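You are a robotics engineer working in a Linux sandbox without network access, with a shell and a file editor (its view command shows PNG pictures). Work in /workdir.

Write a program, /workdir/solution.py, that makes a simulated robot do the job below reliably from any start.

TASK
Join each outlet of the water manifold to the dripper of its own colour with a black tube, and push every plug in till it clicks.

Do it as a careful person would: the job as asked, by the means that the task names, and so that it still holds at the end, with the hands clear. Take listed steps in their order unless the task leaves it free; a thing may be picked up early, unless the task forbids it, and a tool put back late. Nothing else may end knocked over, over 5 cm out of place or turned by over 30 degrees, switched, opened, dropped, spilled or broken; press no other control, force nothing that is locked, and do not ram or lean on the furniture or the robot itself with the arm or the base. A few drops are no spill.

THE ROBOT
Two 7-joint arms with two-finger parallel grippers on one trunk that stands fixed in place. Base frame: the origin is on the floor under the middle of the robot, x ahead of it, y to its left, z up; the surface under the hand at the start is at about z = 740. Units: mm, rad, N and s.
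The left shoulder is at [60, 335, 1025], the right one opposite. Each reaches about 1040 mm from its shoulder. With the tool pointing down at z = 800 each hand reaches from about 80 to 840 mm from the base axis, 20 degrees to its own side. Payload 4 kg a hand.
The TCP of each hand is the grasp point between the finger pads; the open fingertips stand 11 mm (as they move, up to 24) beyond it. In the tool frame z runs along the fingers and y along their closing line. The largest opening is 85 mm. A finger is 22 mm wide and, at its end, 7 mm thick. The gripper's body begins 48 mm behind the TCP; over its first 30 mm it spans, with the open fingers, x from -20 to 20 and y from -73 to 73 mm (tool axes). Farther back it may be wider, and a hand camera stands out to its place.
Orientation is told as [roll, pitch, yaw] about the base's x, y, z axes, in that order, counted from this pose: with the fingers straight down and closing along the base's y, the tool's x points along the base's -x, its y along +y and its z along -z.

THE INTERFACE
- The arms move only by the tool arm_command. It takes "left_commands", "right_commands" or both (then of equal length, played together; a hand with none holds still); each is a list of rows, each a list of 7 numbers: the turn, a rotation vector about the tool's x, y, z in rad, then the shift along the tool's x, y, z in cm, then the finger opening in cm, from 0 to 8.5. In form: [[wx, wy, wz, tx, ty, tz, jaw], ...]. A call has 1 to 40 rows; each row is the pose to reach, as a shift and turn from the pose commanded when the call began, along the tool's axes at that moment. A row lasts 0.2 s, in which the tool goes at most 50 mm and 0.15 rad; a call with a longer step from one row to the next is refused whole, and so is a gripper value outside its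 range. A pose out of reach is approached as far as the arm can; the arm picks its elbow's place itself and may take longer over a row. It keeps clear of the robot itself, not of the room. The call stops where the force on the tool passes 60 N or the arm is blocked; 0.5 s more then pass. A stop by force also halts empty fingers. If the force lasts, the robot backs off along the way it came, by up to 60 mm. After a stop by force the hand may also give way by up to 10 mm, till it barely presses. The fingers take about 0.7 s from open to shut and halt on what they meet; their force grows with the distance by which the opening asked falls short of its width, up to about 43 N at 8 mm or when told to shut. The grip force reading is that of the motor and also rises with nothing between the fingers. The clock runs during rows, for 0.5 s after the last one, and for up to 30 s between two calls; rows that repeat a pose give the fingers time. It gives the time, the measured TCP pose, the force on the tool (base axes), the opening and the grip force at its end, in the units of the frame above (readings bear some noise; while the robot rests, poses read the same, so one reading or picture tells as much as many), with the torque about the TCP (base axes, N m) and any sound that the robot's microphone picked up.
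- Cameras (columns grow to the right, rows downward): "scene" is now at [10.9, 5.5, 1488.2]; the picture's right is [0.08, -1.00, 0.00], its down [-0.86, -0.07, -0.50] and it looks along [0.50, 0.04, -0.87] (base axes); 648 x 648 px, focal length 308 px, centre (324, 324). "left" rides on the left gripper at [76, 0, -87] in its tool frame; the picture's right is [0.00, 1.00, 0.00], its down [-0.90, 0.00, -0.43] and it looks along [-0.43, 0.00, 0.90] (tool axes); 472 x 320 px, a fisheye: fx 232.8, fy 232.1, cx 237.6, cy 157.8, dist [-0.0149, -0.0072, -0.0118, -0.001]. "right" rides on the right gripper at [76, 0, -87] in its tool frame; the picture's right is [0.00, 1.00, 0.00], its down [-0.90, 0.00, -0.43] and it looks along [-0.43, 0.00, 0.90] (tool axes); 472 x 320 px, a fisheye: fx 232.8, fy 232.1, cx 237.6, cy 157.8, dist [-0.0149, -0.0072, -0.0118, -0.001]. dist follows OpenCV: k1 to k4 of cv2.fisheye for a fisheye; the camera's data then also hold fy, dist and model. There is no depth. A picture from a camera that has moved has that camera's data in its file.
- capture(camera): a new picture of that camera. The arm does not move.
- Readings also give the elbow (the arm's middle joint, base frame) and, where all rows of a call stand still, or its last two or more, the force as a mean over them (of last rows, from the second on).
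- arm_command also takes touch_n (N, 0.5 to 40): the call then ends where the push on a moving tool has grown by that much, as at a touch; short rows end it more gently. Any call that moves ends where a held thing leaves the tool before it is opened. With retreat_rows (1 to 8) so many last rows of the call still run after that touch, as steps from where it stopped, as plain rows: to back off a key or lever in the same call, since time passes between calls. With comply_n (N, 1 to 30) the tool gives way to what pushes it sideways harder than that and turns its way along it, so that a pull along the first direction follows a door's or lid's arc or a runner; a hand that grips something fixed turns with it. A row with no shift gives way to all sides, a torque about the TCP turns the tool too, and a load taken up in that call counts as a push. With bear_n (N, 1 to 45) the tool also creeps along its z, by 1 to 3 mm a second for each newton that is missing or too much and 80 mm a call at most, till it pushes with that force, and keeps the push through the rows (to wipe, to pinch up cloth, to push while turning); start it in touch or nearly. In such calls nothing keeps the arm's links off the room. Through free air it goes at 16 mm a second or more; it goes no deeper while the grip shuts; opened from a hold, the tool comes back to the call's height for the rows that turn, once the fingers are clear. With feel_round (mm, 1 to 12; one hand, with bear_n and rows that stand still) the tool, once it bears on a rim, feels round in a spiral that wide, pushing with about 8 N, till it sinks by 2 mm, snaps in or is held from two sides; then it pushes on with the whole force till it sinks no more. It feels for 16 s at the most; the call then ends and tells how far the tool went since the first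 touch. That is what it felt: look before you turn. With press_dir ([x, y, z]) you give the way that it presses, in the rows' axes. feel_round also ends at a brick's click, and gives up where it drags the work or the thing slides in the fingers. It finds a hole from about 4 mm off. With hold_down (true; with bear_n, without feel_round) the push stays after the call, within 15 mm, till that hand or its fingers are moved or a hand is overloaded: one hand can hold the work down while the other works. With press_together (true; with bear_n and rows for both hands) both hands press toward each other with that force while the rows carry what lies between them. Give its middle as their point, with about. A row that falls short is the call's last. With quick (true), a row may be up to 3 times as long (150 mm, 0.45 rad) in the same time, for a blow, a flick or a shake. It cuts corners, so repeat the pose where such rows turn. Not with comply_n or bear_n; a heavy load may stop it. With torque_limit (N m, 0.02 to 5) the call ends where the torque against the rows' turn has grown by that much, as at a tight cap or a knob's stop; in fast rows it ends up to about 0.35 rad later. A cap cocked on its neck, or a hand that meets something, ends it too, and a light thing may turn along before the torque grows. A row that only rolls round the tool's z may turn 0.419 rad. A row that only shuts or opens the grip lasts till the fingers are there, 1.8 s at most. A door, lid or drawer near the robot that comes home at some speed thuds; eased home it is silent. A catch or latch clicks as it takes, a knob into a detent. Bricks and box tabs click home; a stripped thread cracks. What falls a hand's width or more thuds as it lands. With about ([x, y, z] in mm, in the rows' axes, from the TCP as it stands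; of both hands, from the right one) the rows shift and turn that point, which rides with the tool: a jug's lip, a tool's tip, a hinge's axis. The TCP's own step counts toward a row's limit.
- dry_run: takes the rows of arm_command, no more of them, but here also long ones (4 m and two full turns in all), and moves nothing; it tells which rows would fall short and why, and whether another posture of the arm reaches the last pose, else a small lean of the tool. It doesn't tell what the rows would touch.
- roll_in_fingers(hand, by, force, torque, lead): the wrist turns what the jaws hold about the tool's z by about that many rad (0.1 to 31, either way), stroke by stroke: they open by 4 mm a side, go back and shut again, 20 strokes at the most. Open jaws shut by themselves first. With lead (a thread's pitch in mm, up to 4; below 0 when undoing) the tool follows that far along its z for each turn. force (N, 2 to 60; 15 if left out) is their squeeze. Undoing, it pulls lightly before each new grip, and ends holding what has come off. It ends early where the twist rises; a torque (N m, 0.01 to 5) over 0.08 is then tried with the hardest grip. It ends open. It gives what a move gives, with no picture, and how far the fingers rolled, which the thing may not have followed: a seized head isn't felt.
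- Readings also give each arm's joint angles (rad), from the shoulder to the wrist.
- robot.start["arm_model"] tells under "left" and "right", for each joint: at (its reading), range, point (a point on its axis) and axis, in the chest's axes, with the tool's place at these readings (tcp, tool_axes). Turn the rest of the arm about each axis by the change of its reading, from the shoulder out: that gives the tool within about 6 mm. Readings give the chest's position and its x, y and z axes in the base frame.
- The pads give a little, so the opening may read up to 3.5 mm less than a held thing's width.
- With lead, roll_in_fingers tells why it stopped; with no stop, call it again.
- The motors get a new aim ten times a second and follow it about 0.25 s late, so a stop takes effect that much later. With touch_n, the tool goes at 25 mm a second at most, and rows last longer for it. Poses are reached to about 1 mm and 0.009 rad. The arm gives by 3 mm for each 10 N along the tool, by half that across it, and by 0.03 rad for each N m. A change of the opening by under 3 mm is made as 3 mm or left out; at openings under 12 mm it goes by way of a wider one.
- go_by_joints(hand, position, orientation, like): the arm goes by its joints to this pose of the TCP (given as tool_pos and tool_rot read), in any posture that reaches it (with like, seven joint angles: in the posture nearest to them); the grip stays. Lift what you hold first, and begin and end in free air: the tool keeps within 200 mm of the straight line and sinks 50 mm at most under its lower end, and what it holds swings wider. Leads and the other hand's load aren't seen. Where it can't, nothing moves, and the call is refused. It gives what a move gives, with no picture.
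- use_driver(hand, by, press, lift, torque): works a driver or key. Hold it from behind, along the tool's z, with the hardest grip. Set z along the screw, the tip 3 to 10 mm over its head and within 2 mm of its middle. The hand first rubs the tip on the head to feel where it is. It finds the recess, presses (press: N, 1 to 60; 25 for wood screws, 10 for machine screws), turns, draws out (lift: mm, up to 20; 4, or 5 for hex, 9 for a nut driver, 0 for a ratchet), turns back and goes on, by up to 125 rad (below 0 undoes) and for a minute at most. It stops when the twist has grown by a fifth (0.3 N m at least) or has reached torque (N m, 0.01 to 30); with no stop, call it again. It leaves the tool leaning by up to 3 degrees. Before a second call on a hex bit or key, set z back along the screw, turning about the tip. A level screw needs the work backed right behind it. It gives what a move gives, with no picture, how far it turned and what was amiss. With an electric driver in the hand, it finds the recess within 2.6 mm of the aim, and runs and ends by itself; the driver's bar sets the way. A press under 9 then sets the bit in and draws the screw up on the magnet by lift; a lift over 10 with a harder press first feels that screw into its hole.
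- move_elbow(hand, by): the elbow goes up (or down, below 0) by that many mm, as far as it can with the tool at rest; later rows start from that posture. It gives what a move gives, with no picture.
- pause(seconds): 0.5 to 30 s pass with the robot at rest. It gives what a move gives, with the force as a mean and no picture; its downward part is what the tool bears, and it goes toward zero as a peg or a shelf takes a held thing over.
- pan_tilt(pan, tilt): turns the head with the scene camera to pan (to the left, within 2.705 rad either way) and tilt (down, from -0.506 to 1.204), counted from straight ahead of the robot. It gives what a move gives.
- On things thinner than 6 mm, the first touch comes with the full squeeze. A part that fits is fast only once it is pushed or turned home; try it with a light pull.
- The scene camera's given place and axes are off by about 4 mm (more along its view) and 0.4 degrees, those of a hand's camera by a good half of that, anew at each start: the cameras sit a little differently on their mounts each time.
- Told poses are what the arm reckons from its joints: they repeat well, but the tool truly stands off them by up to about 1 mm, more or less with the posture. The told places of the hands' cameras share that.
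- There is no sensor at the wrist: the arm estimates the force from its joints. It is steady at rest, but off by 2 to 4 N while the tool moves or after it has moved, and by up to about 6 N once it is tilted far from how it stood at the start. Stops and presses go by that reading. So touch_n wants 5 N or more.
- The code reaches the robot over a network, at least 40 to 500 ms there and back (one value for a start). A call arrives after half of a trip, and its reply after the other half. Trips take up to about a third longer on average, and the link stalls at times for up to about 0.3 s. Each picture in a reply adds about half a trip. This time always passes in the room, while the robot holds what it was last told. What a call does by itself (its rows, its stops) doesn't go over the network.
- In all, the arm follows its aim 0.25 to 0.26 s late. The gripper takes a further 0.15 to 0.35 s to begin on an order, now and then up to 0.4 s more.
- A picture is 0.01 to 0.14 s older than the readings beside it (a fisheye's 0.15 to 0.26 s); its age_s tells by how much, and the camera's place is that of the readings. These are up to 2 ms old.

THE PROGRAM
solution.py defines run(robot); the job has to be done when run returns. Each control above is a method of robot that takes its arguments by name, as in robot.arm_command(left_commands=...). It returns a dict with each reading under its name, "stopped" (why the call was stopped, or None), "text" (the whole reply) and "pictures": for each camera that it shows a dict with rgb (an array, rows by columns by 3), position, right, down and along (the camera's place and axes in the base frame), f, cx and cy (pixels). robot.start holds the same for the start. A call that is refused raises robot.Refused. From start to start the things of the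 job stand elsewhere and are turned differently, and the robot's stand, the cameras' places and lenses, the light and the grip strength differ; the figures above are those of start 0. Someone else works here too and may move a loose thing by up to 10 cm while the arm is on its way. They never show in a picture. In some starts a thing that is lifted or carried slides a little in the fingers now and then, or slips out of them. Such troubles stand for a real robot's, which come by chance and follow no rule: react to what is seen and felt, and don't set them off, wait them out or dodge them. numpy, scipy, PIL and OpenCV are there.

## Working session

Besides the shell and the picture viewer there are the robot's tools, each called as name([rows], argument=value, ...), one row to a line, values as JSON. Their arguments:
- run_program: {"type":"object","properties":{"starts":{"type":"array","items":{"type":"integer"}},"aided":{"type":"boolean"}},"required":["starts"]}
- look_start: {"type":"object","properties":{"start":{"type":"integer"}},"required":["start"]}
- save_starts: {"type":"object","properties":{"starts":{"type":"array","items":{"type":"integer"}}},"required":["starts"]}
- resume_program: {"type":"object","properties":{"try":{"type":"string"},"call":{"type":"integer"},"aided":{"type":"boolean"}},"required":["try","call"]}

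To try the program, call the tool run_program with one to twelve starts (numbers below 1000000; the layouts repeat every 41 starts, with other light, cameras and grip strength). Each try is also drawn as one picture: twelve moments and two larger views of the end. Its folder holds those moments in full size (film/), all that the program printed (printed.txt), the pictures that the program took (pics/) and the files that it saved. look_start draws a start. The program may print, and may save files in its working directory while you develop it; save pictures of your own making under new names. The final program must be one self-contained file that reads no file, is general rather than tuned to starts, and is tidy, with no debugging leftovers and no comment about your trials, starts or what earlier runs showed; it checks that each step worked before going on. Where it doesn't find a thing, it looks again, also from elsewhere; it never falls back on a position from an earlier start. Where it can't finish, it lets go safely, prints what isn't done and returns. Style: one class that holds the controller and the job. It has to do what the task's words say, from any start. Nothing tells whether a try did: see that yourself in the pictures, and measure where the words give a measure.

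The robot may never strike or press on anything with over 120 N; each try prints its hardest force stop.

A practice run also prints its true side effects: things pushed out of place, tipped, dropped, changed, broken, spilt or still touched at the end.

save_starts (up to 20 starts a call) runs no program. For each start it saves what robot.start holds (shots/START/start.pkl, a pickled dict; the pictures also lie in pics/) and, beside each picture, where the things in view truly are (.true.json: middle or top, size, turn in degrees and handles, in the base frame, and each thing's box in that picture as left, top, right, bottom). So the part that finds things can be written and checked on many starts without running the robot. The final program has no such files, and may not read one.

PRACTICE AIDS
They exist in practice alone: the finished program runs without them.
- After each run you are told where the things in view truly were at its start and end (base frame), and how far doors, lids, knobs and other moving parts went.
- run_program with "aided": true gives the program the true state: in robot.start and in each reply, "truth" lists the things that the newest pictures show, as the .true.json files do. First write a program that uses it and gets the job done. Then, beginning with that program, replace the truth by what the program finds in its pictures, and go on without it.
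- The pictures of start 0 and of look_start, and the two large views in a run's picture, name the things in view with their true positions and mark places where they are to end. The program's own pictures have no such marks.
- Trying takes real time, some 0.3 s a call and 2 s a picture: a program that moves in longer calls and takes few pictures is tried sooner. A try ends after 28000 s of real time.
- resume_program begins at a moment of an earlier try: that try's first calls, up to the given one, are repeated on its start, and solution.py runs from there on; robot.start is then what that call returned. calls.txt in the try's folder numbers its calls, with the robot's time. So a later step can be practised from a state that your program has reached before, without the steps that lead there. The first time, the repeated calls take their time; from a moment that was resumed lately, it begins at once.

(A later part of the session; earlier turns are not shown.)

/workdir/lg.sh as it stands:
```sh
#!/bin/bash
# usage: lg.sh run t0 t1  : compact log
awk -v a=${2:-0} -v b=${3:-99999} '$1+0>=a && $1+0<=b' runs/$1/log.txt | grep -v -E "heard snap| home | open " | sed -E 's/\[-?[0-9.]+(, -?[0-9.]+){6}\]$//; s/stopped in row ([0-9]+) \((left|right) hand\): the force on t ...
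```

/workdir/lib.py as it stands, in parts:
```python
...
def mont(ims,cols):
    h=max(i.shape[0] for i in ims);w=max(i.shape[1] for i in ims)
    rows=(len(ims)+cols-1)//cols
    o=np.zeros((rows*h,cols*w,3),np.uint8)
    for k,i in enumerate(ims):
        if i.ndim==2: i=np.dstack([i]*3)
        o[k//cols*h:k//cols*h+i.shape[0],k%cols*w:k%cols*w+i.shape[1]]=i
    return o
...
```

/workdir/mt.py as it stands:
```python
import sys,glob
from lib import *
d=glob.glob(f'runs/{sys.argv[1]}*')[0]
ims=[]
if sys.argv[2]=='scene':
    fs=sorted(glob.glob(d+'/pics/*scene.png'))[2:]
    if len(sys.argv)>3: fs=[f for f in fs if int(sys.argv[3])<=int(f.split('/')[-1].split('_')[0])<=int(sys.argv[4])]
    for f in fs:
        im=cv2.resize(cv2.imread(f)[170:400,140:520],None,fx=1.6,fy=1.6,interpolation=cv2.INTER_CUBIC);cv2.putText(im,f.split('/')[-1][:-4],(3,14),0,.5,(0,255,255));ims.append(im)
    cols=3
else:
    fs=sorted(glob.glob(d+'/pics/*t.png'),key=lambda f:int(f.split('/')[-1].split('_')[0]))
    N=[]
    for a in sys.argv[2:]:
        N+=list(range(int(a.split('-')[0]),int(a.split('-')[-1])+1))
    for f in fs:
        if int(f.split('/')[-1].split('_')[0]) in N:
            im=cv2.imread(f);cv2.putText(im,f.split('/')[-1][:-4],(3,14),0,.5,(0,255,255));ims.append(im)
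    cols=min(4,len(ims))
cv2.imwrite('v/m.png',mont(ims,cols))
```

```bash
cd /workdir && python3 mt.py 019_start24 25-72
```

```text
(no output)
```

View /workdir/v/m.png

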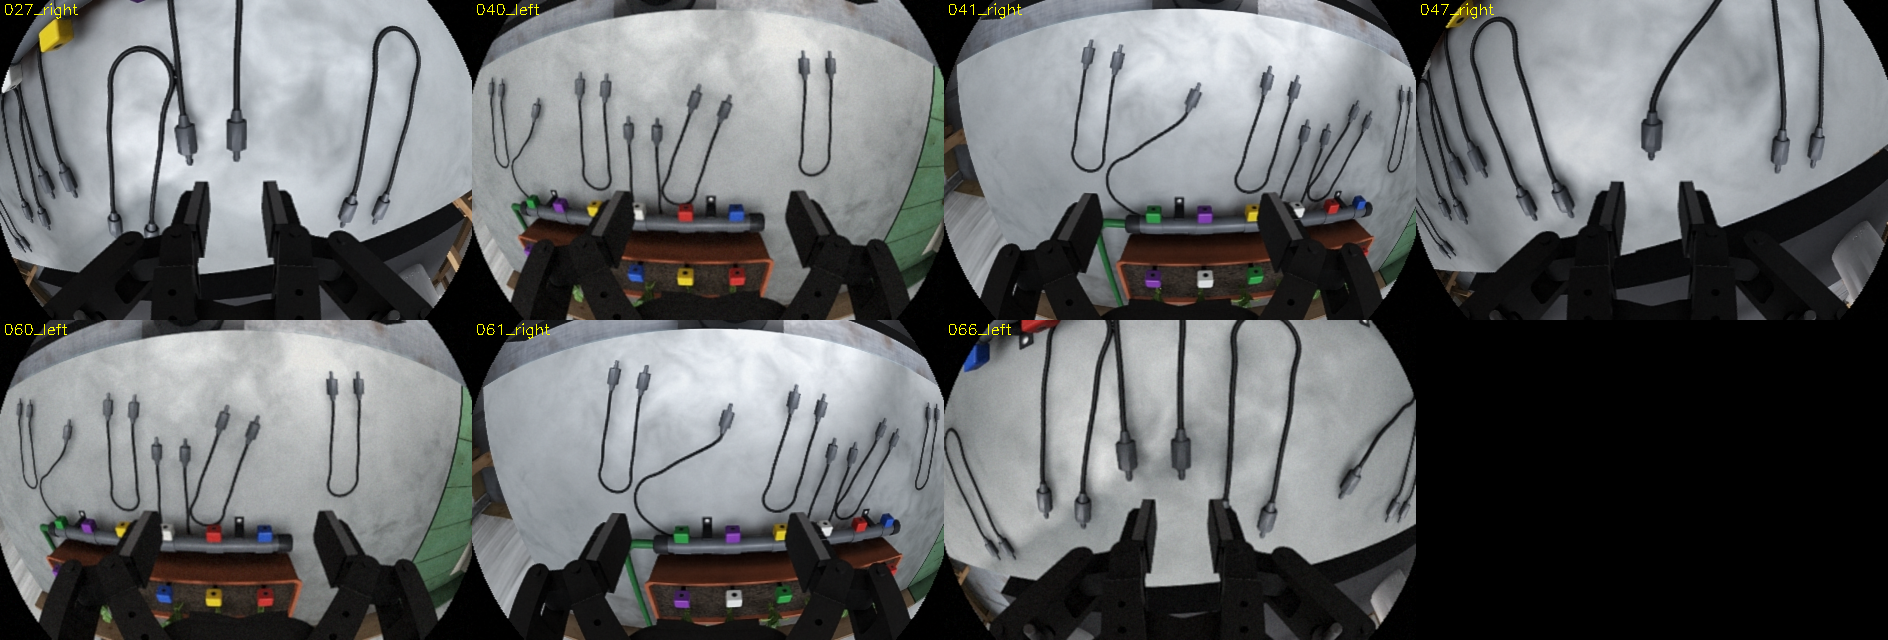

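```bash
cd /workdir && ./lg.sh 019_start3 0 700 150 | grep -v -E " push | state " | head -40; python3 mt.py 019_start3 scene 0 215; python3 - <<'P'
import cv2
im=cv2.imread('/workdir/v/m.png'); print(im.shape)
P
```

```text
  16.6 place [655.07,44.75,-0.0] 43 [7,9,9,8,5,5]
  16.6 edge 381.07 pairs [[(0,4),(1,5)],[(0,2),(1,4)],[(0,0),(1,2)],[(1,0),(0,1)],[(1,1),(0,3)],[(1,3),(0,5)]]
  23.8 survey [(557,-126,0.2),(450,196,3.4),(536,72,1.4),(561,-84,0.4),(575,350,3.7),(533,27,1.4),(574,308,8.2),(519,-12,1.4),(537,114,1.5),(436,236,3
  38.0 pick right [557.21,-126.41,3.09] [[-0.36,-0.1,0.0]]
  43.0   grasp [-0.24,-0.35,-0.3,0.0,-0.0,-0.01] 14.8 [-0.2,0.8,2.9]
  69.2 spot [446.07,-110.0] 68.2 curl -30.0
  83.0 landed [([534.28,-240.4,3.59],0.0,2.3)]
  90.4 spot [446.07,60.0] 65.29 curl 58.21
 106.5 landed []
 114.5 spot [446.07,-140.0] 62.92 curl -60.0
 128.5 landed [([534.22,-240.16,3.59],0.0,1.9)]
 135.6 spot [436.07,0.0] 61.6 curl 28.15
 150.8 landed []
 159.3 spot [436.07,30.0] 60.4 curl -60.0
 175.1 landed []
 182.9 spot [436.07,-30.0] 60.4 curl 0.0
 197.5 landed []
 205.1 spot [436.07,-60.0] 59.2 curl 30.0
 219.3 landed [([533.9,-239.45,3.58],0.0,2.4),([516.39,-201.83,3.6],0.0,2.4)]
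 226.3 spot [476.07,-120.0] 53.46 curl 90.32
 240.7 landed [([534.38,-240.09,3.59],0.0,1.9)]
 247.9 spot [456.07,-80.0] 49.38 curl 108.31
 262.8 landed [([534.28,-239.97,3.6],0.0,1.8)]
 270.8 spot [466.07,80.0] 47.89 curl 108.21
 287.0 landed []
 296.4 spot [446.07,-110.0] 43.15 curl -60.0
 310.5 landed []
 317.6 spot [446.07,60.0] 40.29 curl -60.0
 333.0 landed []
 340.2 spot [466.07,40.0] 39.15 curl 0.0
 355.9 landed []
 363.9 spot [466.07,0.0] 38.23 curl 30.0
 378.5 landed []
 385.2 spot [466.07,-30.0] 37.15 curl -60.0
 400.0 landed []
 407.6 spot [446.07,-140.0] 37.49 curl -60.0
 421.2 landed [([534.04,-240.47,3.59],0.0,2.0)]
 429.0 spot [436.07,0.0] 36.6 curl 27.96
 443.9 landed []
 451.7 spot [506.07,-120.0] 37.25 curl 0.0
(2208, 1824, 3)
```

View /workdir/v/m.png

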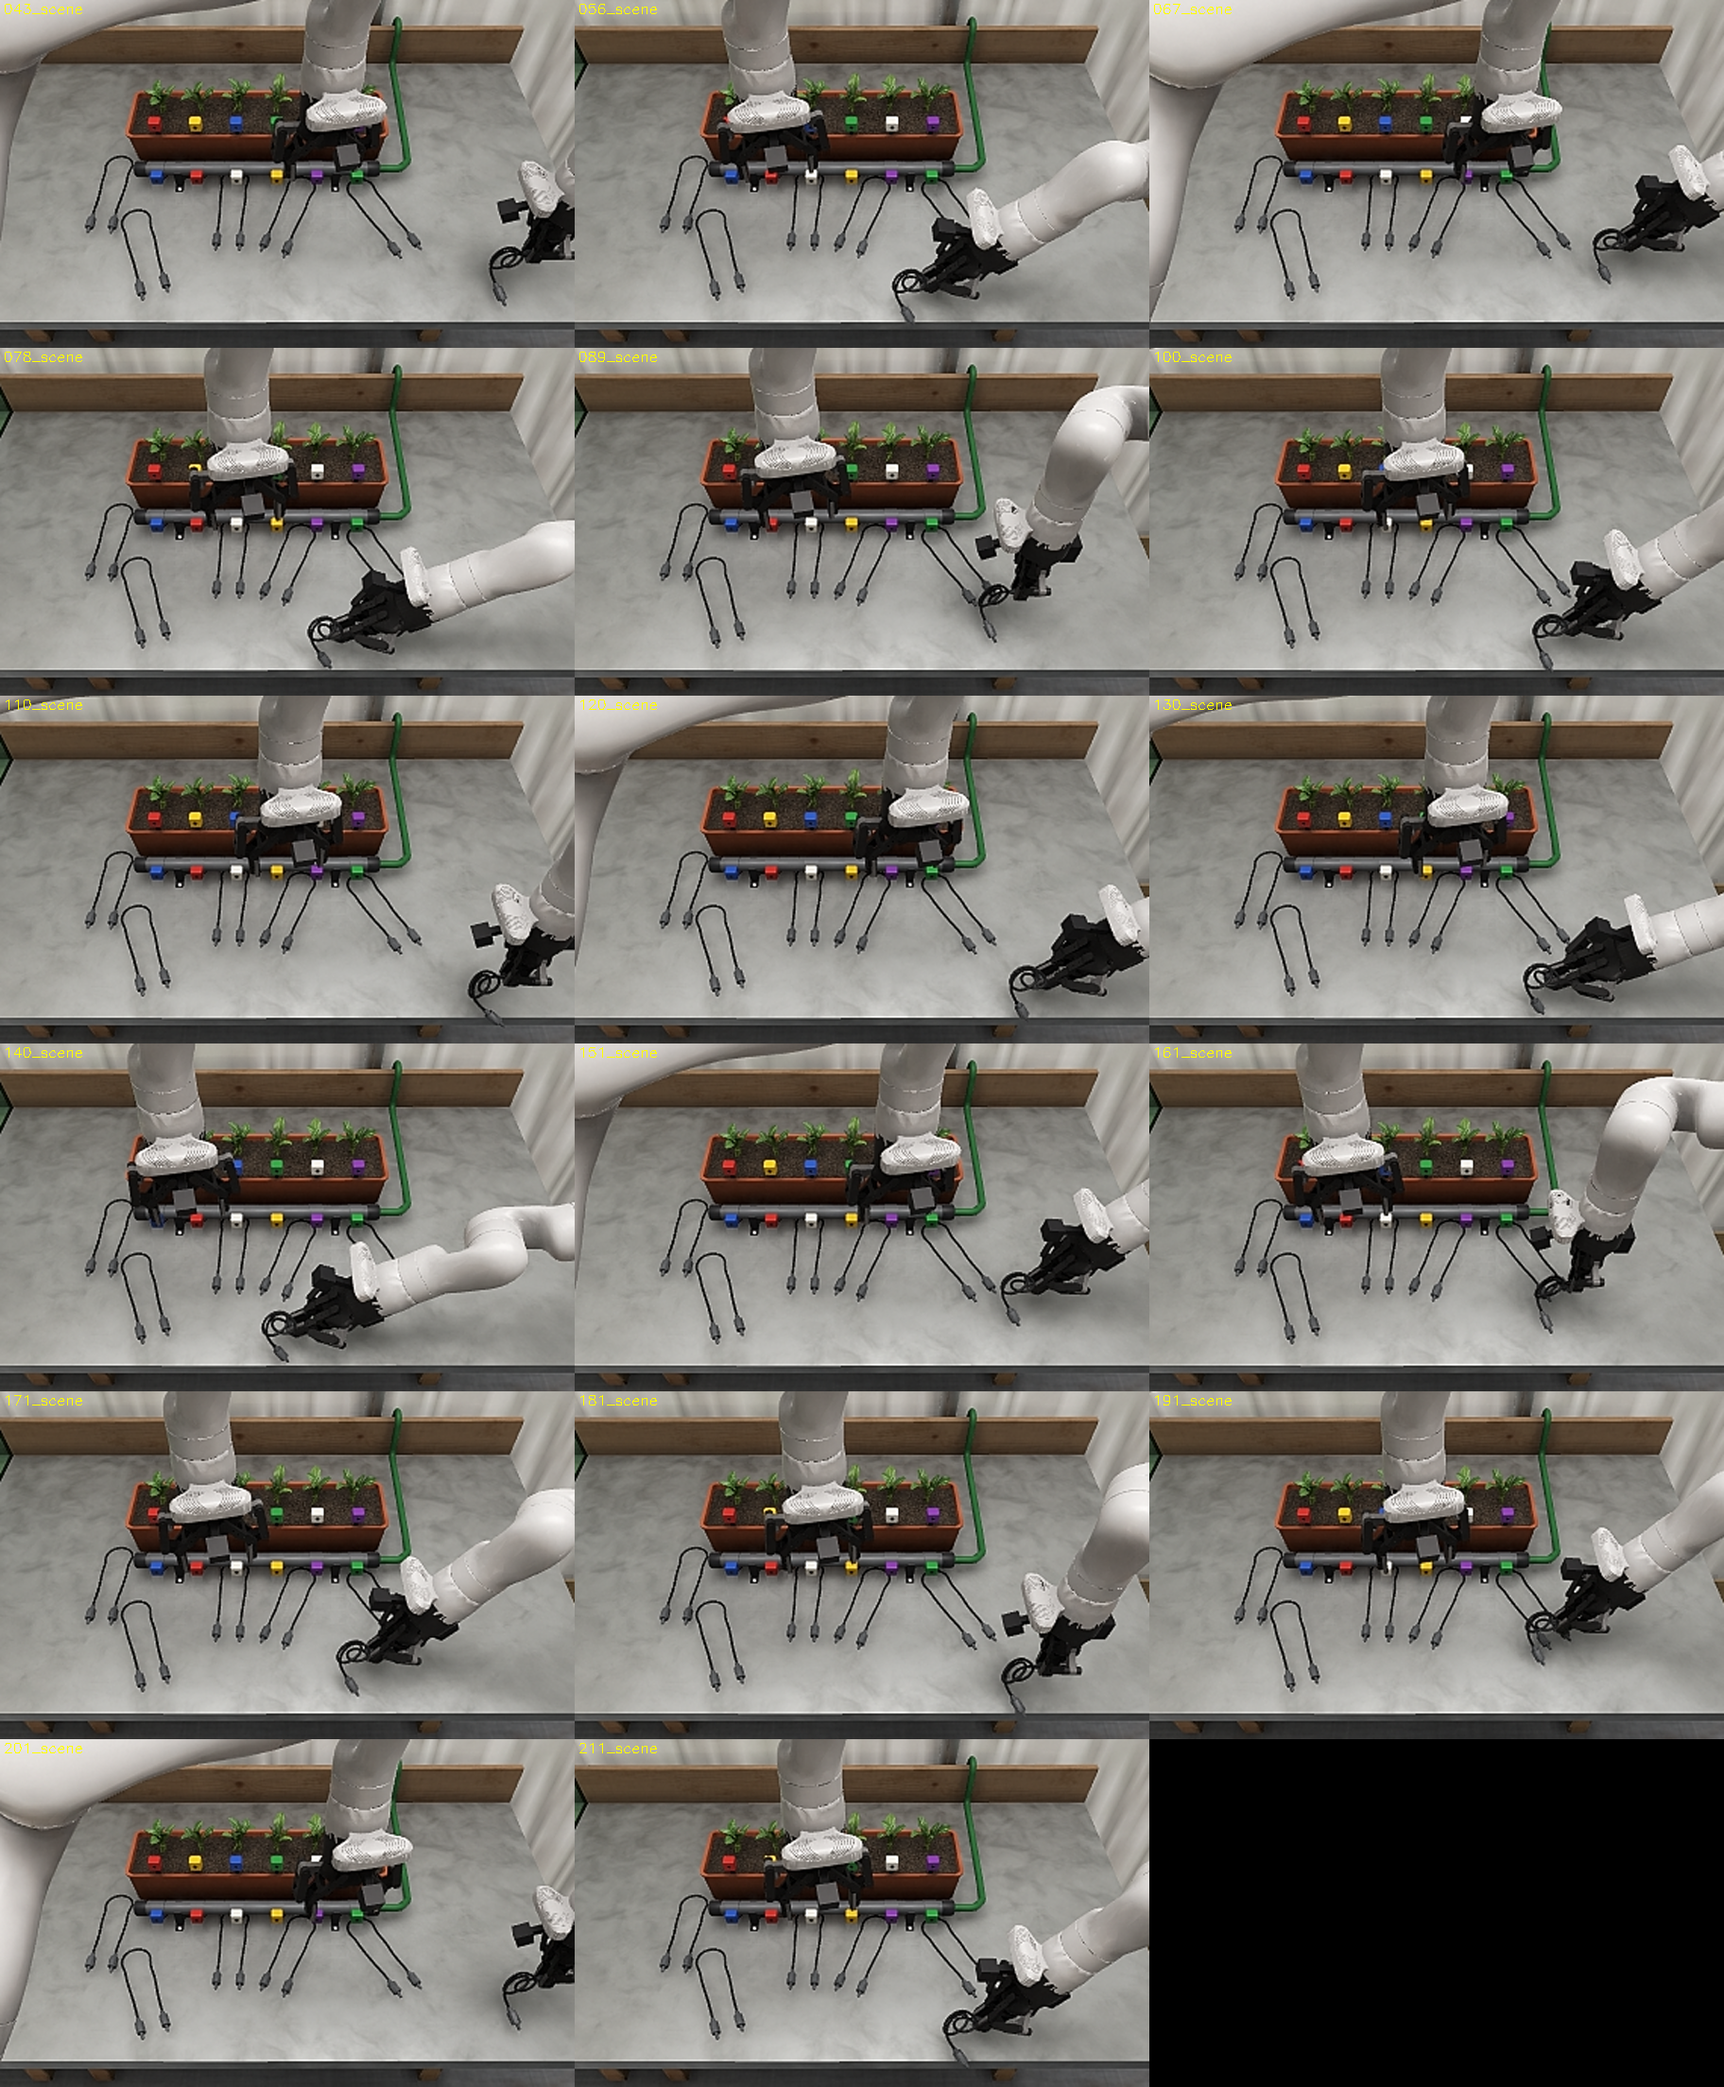

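```bash
cd /workdir && ./lg.sh 019_start23 0 1100 130 | grep -v -E " push | state |survey|short" | head -75; python3 - <<'P'
import glob
from lib import *
fs=sorted(glob.glob(f'runs/019_start23/pics/*scene.png'),key=lambda f:int(f.split('/')[-1].split('_')[0]))[2:]
print([f.split('/')[-1][:-10] for f in fs])
ims=[]
for f in fs[:36]:
    im=cv2.imread(f)[230:460,140:520].copy();cv2.putText(im,f.split('/')[-1][:-4],(3,14),0,.5,(0,255,255));ims.append(im)
cv2.imwrite('v/m.png',mont(ims,5))
P
```

```text
  17.8 place [504.43,-4.88,0.0] 42 [9,8,8,7,5,5]
  17.8 edge 230.43 pairs [[(1,0),(0,1)],[(1,1),(0,3)],[(1,3),(0,5)],[(0,4),(1,5)],[(0,2),(1,4)],[(0,0),(1,2)]]
  40.3 pick left [426.26,139.61,3.24] [[-0.18,0.39,0.04]]
  45.8   grasp [0.07,0.48,0.0,0.0,-0.0,-0.0] 14.8 [-0.8,-0.5,1.4]
  70.6 spot [315.43,150.0] 35.82 curl 30.0
  84.4 landed [([400.88,303.74,2.72],0.0,2.1),([417.61,341.8,2.71],0.0,2.2),([344.04,340.11,5.52],0.0,2.0)]
  93.0 spot [355.43,150.0] 27.47 curl 58.61
 107.8 landed [([417.29,341.43,2.73],0.0,1.5),([364.12,199.42,5.45],0.0,1.7),([401.03,303.14,2.74],6.0,2.4)]
 115.9 spot [285.43,100.0] 45.13 curl 120.47
 135.2 spot [285.43,100.0] 20.14 curl 120.47
 154.2 spot [315.43,100.0] 13.78 curl 120.47
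 173.2 spot [295.43,-190.0] 10.28 curl 120.47
 194.0 landed []
 205.5 spot [285.43,150.0] 53.96 curl -60.0
 219.7 landed [([415.76,250.17,5.37],0.0,1.5)]
 227.5 spot [325.43,-200.0] 8.37 curl 70.33
 247.8 landed []
 259.0 spot [285.43,0.0] 49.08 curl -60.0
 273.8 landed [([401.07,196.37,5.5],0.0,2.2)]
 281.1 spot [355.43,150.0] 2.48 curl 55.64
 300.1 spot [335.43,120.0] -0.2 curl 55.64
 321.2 spot [355.43,100.0] -1.21 curl 55.64
 341.0 spot [355.43,60.0] -1.55 curl 55.64
 362.1 spot [315.43,-170.0] -3.64 curl 55.64
 382.4 landed []
 393.6 spot [305.43,50.0] 24.77 curl 0.0
 408.7 landed [([365.75,138.68,5.39],0.0,1.5)]
 416.9 spot [355.43,-200.0] -0.57 curl 60.31
 437.2 landed [([351.73,-161.78,5.24],0.0,2.0)]
 443.1 pick right [351.73,-161.78,5.24] []
 453.6 spot [285.43,-160.0] 19.08 curl 56.61
 474.0 landed [([356.68,-170.69,2.97],90.0,2.8)]
 484.1 pick right [356.68,-170.69,2.97] []
 498.7 spot [285.43,90.0] -4.55 curl 81.25
 518.0 spot [315.43,90.0] -11.37 curl 81.25
 537.1 spot [295.43,-190.0] -15.07 curl 81.25
 557.8 landed [([271.93,-316.99,2.99],0.0,2.1),([368.08,-188.43,5.84],91.0,1.3)]
 562.8 pick right [368.08,-188.43,5.84] [[0.14,-0.93,0.11]]
 567.8   grasp [1.7,2.7,2.5,0.01,-0.01,-0.0] 14.8 [0.9,2.9,7.6]
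 575.9   taut True 372.6 [0.2,1.8,-0.3] [0.0,-2.3,0.1]
 577.4 line up right (0,1) [471.63,104.9,795.58,0.2,0.0,0.0]
 584.8 put down right [417.8,39.5,919.6,0.17,-0.01,-0.24] 14.8
 602.0 spot [305.43,-220.0] -5.53 curl 92.65
 622.5 landed [([292.32,-295.8,3.41],114.0,2.5)]
 631.5 pick right [292.32,-295.8,3.41] [[-0.29,-1.6,-0.1]]
 635.0   grasp [0.57,-0.03,10.72,-0.0,0.0,-0.0] 30.0 [0.3,-0.9,0.5]
 637.7 put down left [276.9,-51.5,797.9,0.0,0.79,1.57] 14.8
 676.5 pick right [419.57,-49.13,3.62] [[0.66,0.33,0.02]]
 681.8   grasp [-0.32,-0.31,0.4,0.0,-0.0,-0.01] 14.8 [-1.4,-0.1,0.6]
 707.1 spot [335.43,170.0] 72.99 curl 30.0
 724.2 landed [([351.53,147.39,1.13],0.0,0.9)]
 730.2 pick left [351.53,147.39,1.13] [[0.33,0.24,-0.01]]
 735.5   grasp [-0.0,0.08,0.1,0.0,0.0,-0.0] 14.8 [-0.4,-1.0,0.7]
 742.1   taut True 375.3 [-1.5,-3.0,-0.4] [0.2,2.7,-0.1]
 743.6 line up right (0,3) [471.37,-46.68,793.52,0.2,0.0,0.0]
 765.7 line up left (1,1) [540.99,109.12,863.6,0.0,0.0,0.0]
 801.5 pick right [343.17,-54.6,1.82] [[-1.23,0.35,-0.22]]
 806.8   grasp [0.01,-0.25,-0.2,0.01,0.0,-0.0] 14.8 [0.1,-0.9,0.6]
 830.1 spot [335.43,170.0] 72.99 curl 30.0
 847.1 landed [([308.01,131.3,0.66],0.0,0.9)]
 852.4 pick left [308.01,131.3,0.66] [[1.13,0.99,0.01]]
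 857.2   grasp [0.68,-0.08,0.3,0.01,0.0,0.0] 16.0 [-0.2,-0.3,-0.4]
 864.4   taut True 373.6 [-0.9,-2.8,0.6] [0.1,2.2,-1.3]
 866.0 line up right (0,5) [470.71,-198.56,792.93,0.2,0.0,0.0]
 906.9   feel [9.97,-1.03,3.52] [0.19,0.02,0.0] [0.3,0.1,0.2] stopped in row 2 (right hand): it sank and bears again,or is held fr
 931.6 put down right [470.2,-198.4,920.3,0.19,0.16,0.01] 14.4
 952.2 spot [285.43,-40.0] 29.59 curl 2.57
 967.8 landed [([306.47,-88.68,4.74],0.0,0.7)]
 974.5 pick right [306.47,-88.68,4.74] [[0.41,-0.17,0.02]]
 979.6   grasp [-0.35,0.66,0.1,0.0,0.0,-0.01] 15.6 [0.0,-0.5,-0.3]
 985.6   taut True 371.9 [-0.7,2.6,-0.9] [-0.9,-3.0,-0.1]
 987.2 line up right (0,5) [470.28,-198.62,793.23,0.2,0.0,0.0]
1013.0   feel [4.95,-0.59,2.39] [0.17,0.07,-0.01] [-0.9,-0.7,0.0] stopped in row 2 (right hand): it sank and bears again,or is hel
1035.4 line up left (1,3) [541.42,-42.88,863.8,0.0,0.0,0.0]
1069.0 pick left [348.91,12.13,3.14] [[-0.27,-0.57,-0.0]]
['043', '056', '093', '105', '117', '128', '167', '178', '189', '202', '231', '257', '293', '312', '323', '344', '408', '439', '449', '469', '495', '505', '537', '555', '565', '597', '616', '626', '756', '782', '792', '806']
```

View /workdir/v/m.png

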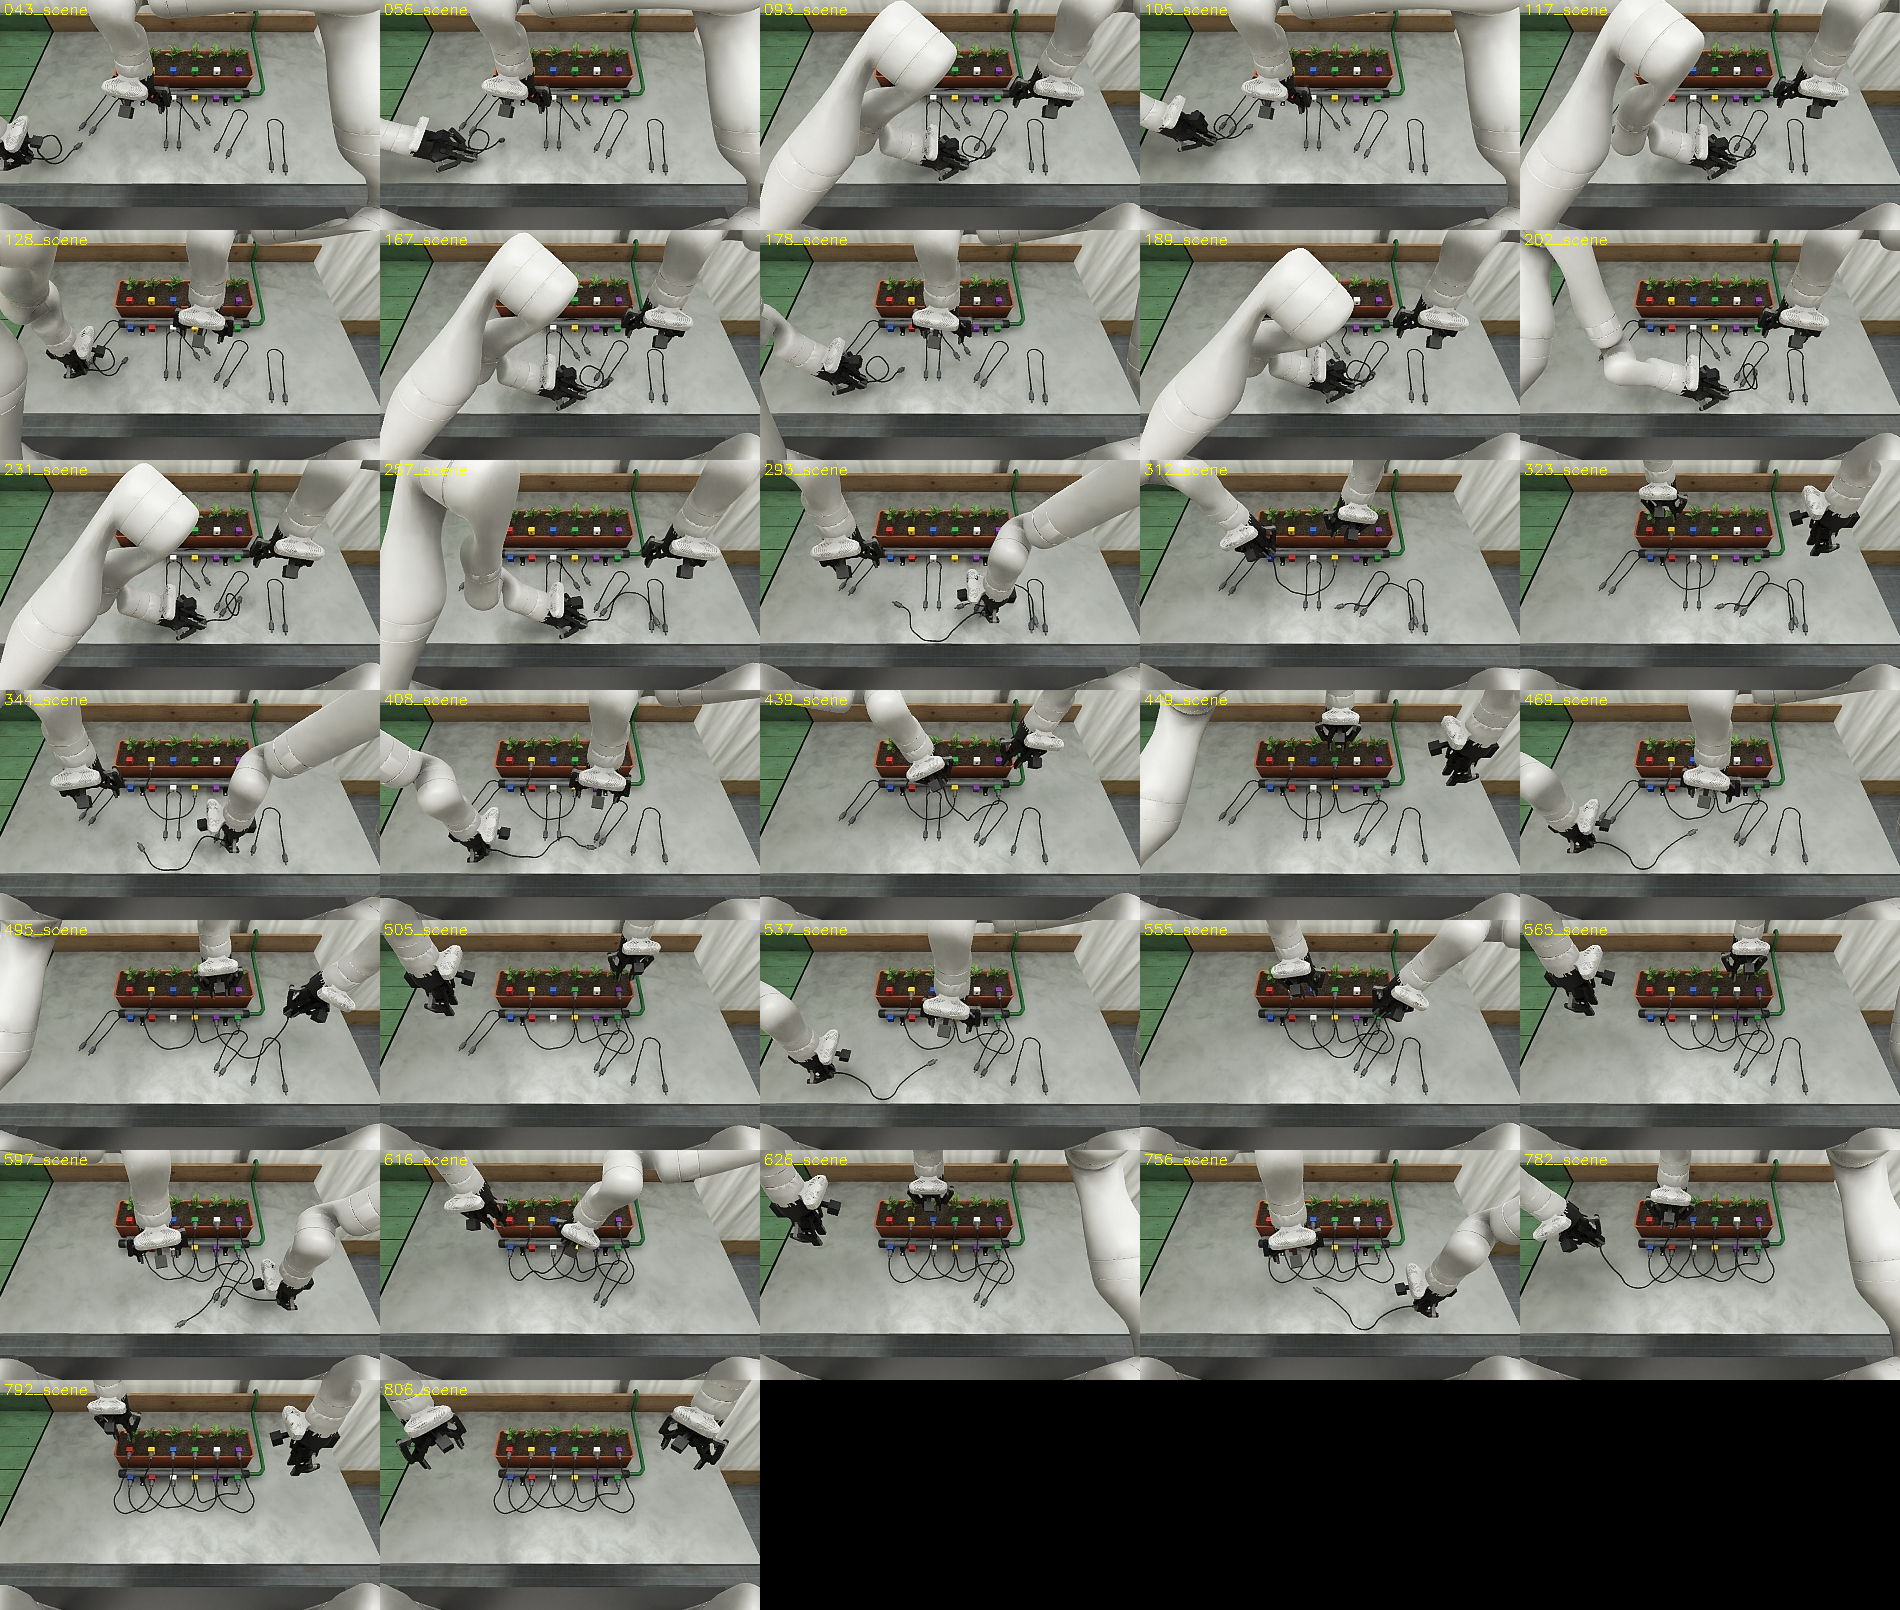

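```bash
cd /workdir && f(){ ./lg.sh 019_start$1 $2 $3 100 | grep -v -E " state |survey|short|spot|landed|taut"| sed -E 's/ +/ /g'; echo; }; f 4 470 556 | awk 'NR<9||NR>18'|head -24; f 4 590 662 | awk 'NR<8||NR>18'| head -14; f 2 530 645 | awk 'NR<14||NR>24' | head -30; f 1 1160 1235 | awk 'NR<=24'
```

```text
 477.9 line up right (0,3) [520.75,-96.48,793.42,0.2,0.0,-0.0]
 489.8 push 24 -0.03 [6.41,1.52,-6.87] [-27.4,-5.9,-4.2] 0.15 14.8
 491.0 push 24 -0.09 [7.97,1.75,-7.15] [-25.7,-3.8,-1.8] 0.1 14.8
 492.2 push 24 -0.15 [9.05,1.59,-6.78] [-22.2,-2.5,-4.7] 0.18 14.8
 493.4 push 24 -0.21 [9.9,1.71,-6.45] [-20.7,-1.6,-3.2] 0.25 14.8
 494.7 push 24 -0.06 [8.15,1.96,-7.41] [-22.6,-2.7,-5.0] 0.13 14.8
 495.9 push 24 0.03 [7.03,2.27,-7.65] [-26.6,-2.7,-6.9] 0.01 14.8
 497.1 push 24 0.09 [6.13,2.26,-7.98] [-27.8,-1.0,-6.4] 0.15 14.8
 531.5 push 24 -0.03 [14.71,-0.08,0.2] [-24.9,-2.5,7.6] 0.28 14.8
 532.7 push 24 -0.09 [14.6,-0.45,1.23] [-27.3,-3.1,9.4] 0.13 14.8
 533.9 push 24 -0.15 [14.33,-0.07,1.63] [-24.8,-2.6,10.1] 0.55 14.8
 535.0 push 24 -0.21 [13.88,-0.28,2.3] [-27.7,-3.4,11.3] 0.36 14.8
 536.4 push 24 -0.06 [14.94,0.12,0.31] [-25.4,-1.0,7.5] 0.29 14.8
 537.6 push 24 0.03 [14.79,0.67,-0.71] [-25.0,-0.4,4.7] 0.21 14.8
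 538.7 push 24 0.09 [14.49,0.75,-1.54] [-24.6,0.0,2.2] 0.36 14.8
 539.9 push 24 0.15 [14.02,0.95,-2.49] [-24.5,0.6,-0.4] 0.31 14.8
 541.5 push 34 -0.03 [15.05,0.46,-0.18] [-33.9,-5.0,8.4] 0.47 14.8
 542.7 push 34 -0.09 [14.84,0.55,0.41] [-33.6,-7.6,9.4] 0.48 14.8
 543.8 push 34 -0.15 [14.29,0.68,1.18] [-32.0,-8.1,12.6] 0.55 14.8
 545.0 push 34 -0.21 [13.99,0.69,1.81] [-31.1,-6.1,15.7] 0.62 14.8
 546.4 push 34 -0.06 [14.79,1.08,-0.21] [-33.5,-4.3,8.5] 0.63 14.8
 547.5 push 34 0.03 [14.85,1.22,-1.66] [-35.5,-4.4,4.9] 0.45 14.8
 548.7 push 34 0.09 [14.31,1.54,-2.46] [-36.9,-1.9,2.9] 0.45 14.8
 549.9 push 34 0.15 [13.82,1.59,-3.07] [-39.8,-4.0,1.5] 0.5 14.8
 594.8 pick right [465.27,139.49,4.93] [[-0.9,-2.65,-0.04]]
 600.7 grasp [-0.41,0.23,2.3,-0.0,-0.0,-0.0] 14.8 [-0.1,-0.2,5.1]
 608.9 line up right (0,3) [520.19,-96.87,795.38,0.2,0.0,-0.0]
 620.6 push 24 -0.03 [6.64,0.66,-1.2] [-32.0,-6.5,5.5] -0.08 14.8
 621.8 push 24 -0.09 [7.48,0.92,-1.21] [-29.1,-6.4,5.9] -0.11 14.8
 623.0 push 24 -0.15 [8.47,1.16,-1.39] [-26.7,-4.2,4.6] 0.08 14.8
 624.1 push 24 -0.21 [9.28,1.01,-1.48] [-26.1,-6.5,4.2] 0.1 14.8
 639.1 push 34 0.15 [9.41,3.95,-10.63] [-36.9,-1.8,-7.8] 0.2 14.8
 660.6 feel [15.62,-5.48,4.49] [0.19,0.0,0.0] [-8.1,2.8,5.8] None

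 534.6 push 24 -0.03 [6.77,0.7,-1.71] [-26.9,-12.2,6.8] -0.15 14.9
 535.7 push 24 -0.09 [6.69,0.52,-1.81] [-25.2,-12.9,5.3] 0.03 14.9
 536.9 push 24 -0.15 [7.03,0.22,-1.21] [-25.0,-11.5,7.3] 0.24 14.9
 538.1 push 24 -0.21 [7.37,0.1,-0.45] [-24.2,-12.7,9.3] 0.5 14.9
 539.5 push 24 -0.06 [10.04,0.54,-1.59] [-22.9,-9.3,5.4] -0.32 14.9
 540.7 push 24 0.03 [11.6,0.63,-2.74] [-19.4,-7.9,3.2] -0.33 14.9
 551.1 line up left (1,0) [641.73,284.94,864.4,0.0,0.0,-0.0]
 560.8 push 24 -0.03 [8.79,-0.51,-11.53] [-28.0,1.1,-8.1] 0.12 14.9
 561.9 push 24 -0.09 [14.38,-1.41,-6.36] [-18.1,0.8,-4.1] 0.48 14.9
 563.1 push 24 -0.15 [13.93,-1.3,-5.6] [-19.6,0.9,-2.5] 0.38 14.9
 564.3 push 24 -0.21 [13.69,-1.77,-4.55] [-22.0,0.9,-0.2] 0.23 14.9
 565.7 push 24 -0.06 [14.6,-1.5,-6.45] [-16.5,0.3,-4.4] 0.62 14.9
 566.9 push 24 0.03 [13.81,-1.56,-7.2] [-20.9,1.1,-4.5] -0.08 14.9
 602.6 push 24 -0.03 [14.42,-0.15,0.08] [-28.2,6.9,4.4] 0.61 14.9
 603.8 push 24 -0.09 [14.42,-0.02,0.67] [-28.5,6.0,7.0] 0.6 14.9
 604.9 push 24 -0.15 [14.21,-0.67,1.58] [-27.4,7.0,7.6] 0.86 14.9
 606.1 push 24 -0.21 [13.59,-0.53,2.16] [-30.3,5.1,9.9] 0.64 14.9
 607.5 push 24 -0.06 [14.64,-0.75,-0.12] [-27.8,5.7,5.3] 0.64 14.9
 608.6 push 24 0.03 [14.57,-0.72,-1.25] [-28.9,6.1,3.3] 0.29 14.9
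 609.8 push 24 0.09 [14.16,-0.74,-2.29] [-30.0,6.5,1.2] 0.44 14.9
 610.9 push 24 0.15 [13.84,-0.74,-2.96] [-30.3,6.9,-1.2] 0.56 14.9
 612.5 push 34 -0.03 [14.65,-0.7,-0.85] [-30.2,2.0,4.7] 0.5 14.9
 613.7 push 34 -0.09 [14.56,-0.77,-0.09] [-29.9,1.6,6.2] 0.81 14.9
 614.9 push 34 -0.15 [14.26,-0.73,0.74] [-31.7,-1.5,9.4] 0.58 14.9
 616.0 push 34 -0.21 [13.72,-0.94,1.65] [-33.4,-0.6,11.8] 0.67 14.9
 617.5 push 34 -0.06 [14.71,-0.69,-0.54] [-30.9,0.4,6.3] 0.49 14.9
 618.7 push 34 0.03 [14.37,-0.71,-1.74] [-30.1,1.6,1.6] 0.6 14.9
 619.9 push 34 0.09 [14.0,-0.99,-2.55] [-31.1,3.0,0.1] 0.61 14.9
 621.1 push 34 0.15 [13.5,-0.96,-3.5] [-31.7,2.6,-1.9] 0.7 14.9
 625.8 unplug right (0,1)
1164.9 pick left [469.36,56.52,1.91] [[-0.4,1.91,0.01]]
1169.3 grasp [-0.09,-0.84,1.1,-0.0,0.0,0.01] 14.8 [1.2,0.0,3.3]
1177.2 line up left (0,0) [620.36,188.76,794.21,-0.2,0.0,0.0]
1187.9 push 24 -0.03 [8.76,-0.56,-1.51] [-29.0,2.0,8.7] 0.1 14.8
1188.9 push 24 -0.09 [9.07,-0.56,-1.36] [-27.0,2.6,9.7] 0.41 14.8
1189.9 push 24 -0.15 [9.13,-0.52,-0.96] [-24.7,2.6,12.6] 0.76 14.8
1190.9 push 24 -0.21 [9.09,-0.06,0.0] [-25.9,4.8,12.2] 0.79 14.8
1192.0 push 24 -0.06 [10.28,-0.47,-1.77] [-25.2,1.0,8.4] 0.42 14.8
1193.0 push 24 0.03 [10.48,-0.55,-2.52] [-25.0,2.0,6.0] 0.22 14.8
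1194.0 push 24 0.09 [10.47,-0.98,-3.85] [-23.9,2.6,6.6] 0.22 14.8
1195.0 push 24 0.15 [10.77,-1.25,-5.18] [-25.1,0.5,0.1] -0.05 14.8
1196.4 push 34 -0.03 [11.6,-0.67,-4.52] [-29.3,1.0,5.7] 0.61 14.8
1197.4 push 34 -0.09 [11.84,-0.86,-3.59] [-27.9,0.6,8.3] 1.08 14.8
1198.4 push 34 -0.15 [11.77,-0.41,-2.7] [-28.2,0.5,11.6] 1.33 14.8
1199.4 push 34 -0.21 [11.51,-0.12,-1.63] [-28.7,1.0,14.1] 1.47 14.8
1200.6 push 34 -0.06 [11.6,-0.79,-3.28] [-31.0,2.2,8.0] 0.37 14.8
1201.5 push 34 0.03 [11.61,-1.03,-4.75] [-32.1,1.7,4.1] 0.16 14.8
1202.6 push 34 0.09 [11.35,-1.06,-5.49] [-33.4,1.1,3.3] 0.01 14.8
1203.6 push 34 0.15 [11.0,-1.24,-6.75] [-34.4,-2.2,0.8] -0.14 14.8
1212.0 feel [8.37,-0.92,-4.68] [-0.19,0.11,-0.0] [0.1,-1.4,2.6] stopped in row 2 (left hand): it s
1213.8 push 24 -0.03 [9.82,0.19,0.47] [-26.7,3.1,11.6] 0.21 14.8
1214.8 push 24 -0.09 [10.28,0.15,0.97] [-27.3,2.7,13.0] 0.19 14.8
1215.8 push 24 -0.15 [10.59,0.32,1.77] [-24.2,2.9,13.3] 0.81 14.8
1216.8 push 24 -0.21 [11.05,0.47,3.06] [-24.5,2.7,15.3] 0.56 14.8
```

```bash
cd /workdir && grep -h TRUTH runs/018_start*/printed.txt | grep -v lying | awk '{print $3,$4,$5,$6,$7,$8,$9,$10,$11,$12}' | grep lined | cut -c1-70 | head -30; python3 - <<'P'
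import glob
from lib import *
ims=[]
for n in ('163_right','166_right','169_right','172_right','173_left','178_right','201_left','202_left'):
    f=f'runs/018_start9/pics/{n}.png'
    im=cv2.resize(cv2.imread(f)[130:270,178:298],None,fx=4,fy=4,interpolation=cv2.INTER_CUBIC);cv2.putText(im,n,(3,14),0,.5,(0,255,255));ims.append(im)
cv2.imwrite('v/m.png',mont(ims,4))
P
ls runs/018_start9/pics/1[67]*
```

```text
lined up left [-4.31, -0.76, 17.59] 776.0 tilt 90 [-0.2,
lined up right [-5.39, 0.16, 18.26] 845.0 tilt 90 [0.07,
lined up left [-5.85, 0.06, 19.25] 775.0 tilt 90 [-0.2,
lined up right [-4.22, 0.59, 18.6] 845.0 tilt 90 [0.28,
lined up left [-4.83, -0.29, 18.51] 776.0 tilt 90 [-0.2,
lined up right [-5.94, 0.1, 18.15] 845.0 tilt 90 [0.72,
lined up right [-4.3, 0.24, 17.98] 776.0 tilt 90 [0.19,
lined up left [-6.26, 0.23, 18.98] 845.0 tilt 90 [-0.0,
lined up right [-4.52, 0.53, 16.84] 777.0 tilt 90 [0.2,
lined up left [-3.67, -0.07, 17.43] 845.0 tilt 90 [-0.16,
lined up right [-5.05, 0.26, 17.79] 776.0 tilt 90 [0.2,
lined up left [-3.22, -0.59, 18.01] 845.0 tilt 90 [-0.56,
lined up right [-5.88, -0.07, 17.76] 775.0 tilt 90 [0.2,
lined up left [-5.24, -0.37, 17.19] 846.0 tilt 92 [0.0,
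lined up right [-6.72, 0.36, 18.84] 775.0 tilt 93 [0.2,
lined up left [-2.57, -0.52, 16.9] 846.0 tilt 92 [0.0,
lined up right [-6.68, 0.28, 18.74] 776.0 tilt 90 [0.2,
lined up left [-4.94, -0.74, 17.33] 846.0 tilt 90 [-0.04,
lined up right [-4.52, -0.02, 15.41] 778.0 tilt 72 [0.2,
lined up left [-4.45, -0.18, 21.67] 845.0 tilt 97 [0.0,
lined up right [-4.49, 0.71, 19.03] 775.0 tilt 90 [0.2,
lined up left [-3.4, 0.26, 17.0] 846.0 tilt 94 [0.0,
lined up right [-3.57, -0.12, 16.7] 777.0 tilt 94 [0.19,
lined up left [-4.55, 0.73, 18.01] 845.0 tilt 90 [-0.44,
runs/018_start9/pics/161_right.json
runs/018_start9/pics/161_right.png
runs/018_start9/pics/163_right.json
runs/018_start9/pics/163_right.png
runs/018_start9/pics/166_right.json
runs/018_start9/pics/166_right.png
runs/018_start9/pics/169_right.json
runs/018_start9/pics/169_right.png
runs/018_start9/pics/172_right.json
runs/018_start9/pics/172_right.png
runs/018_start9/pics/173_left.json
runs/018_start9/pics/173_left.png
runs/018_start9/pics/177_right.json
runs/018_start9/pics/177_right.png
runs/018_start9/pics/178_right.json
runs/018_start9/pics/178_right.png
```

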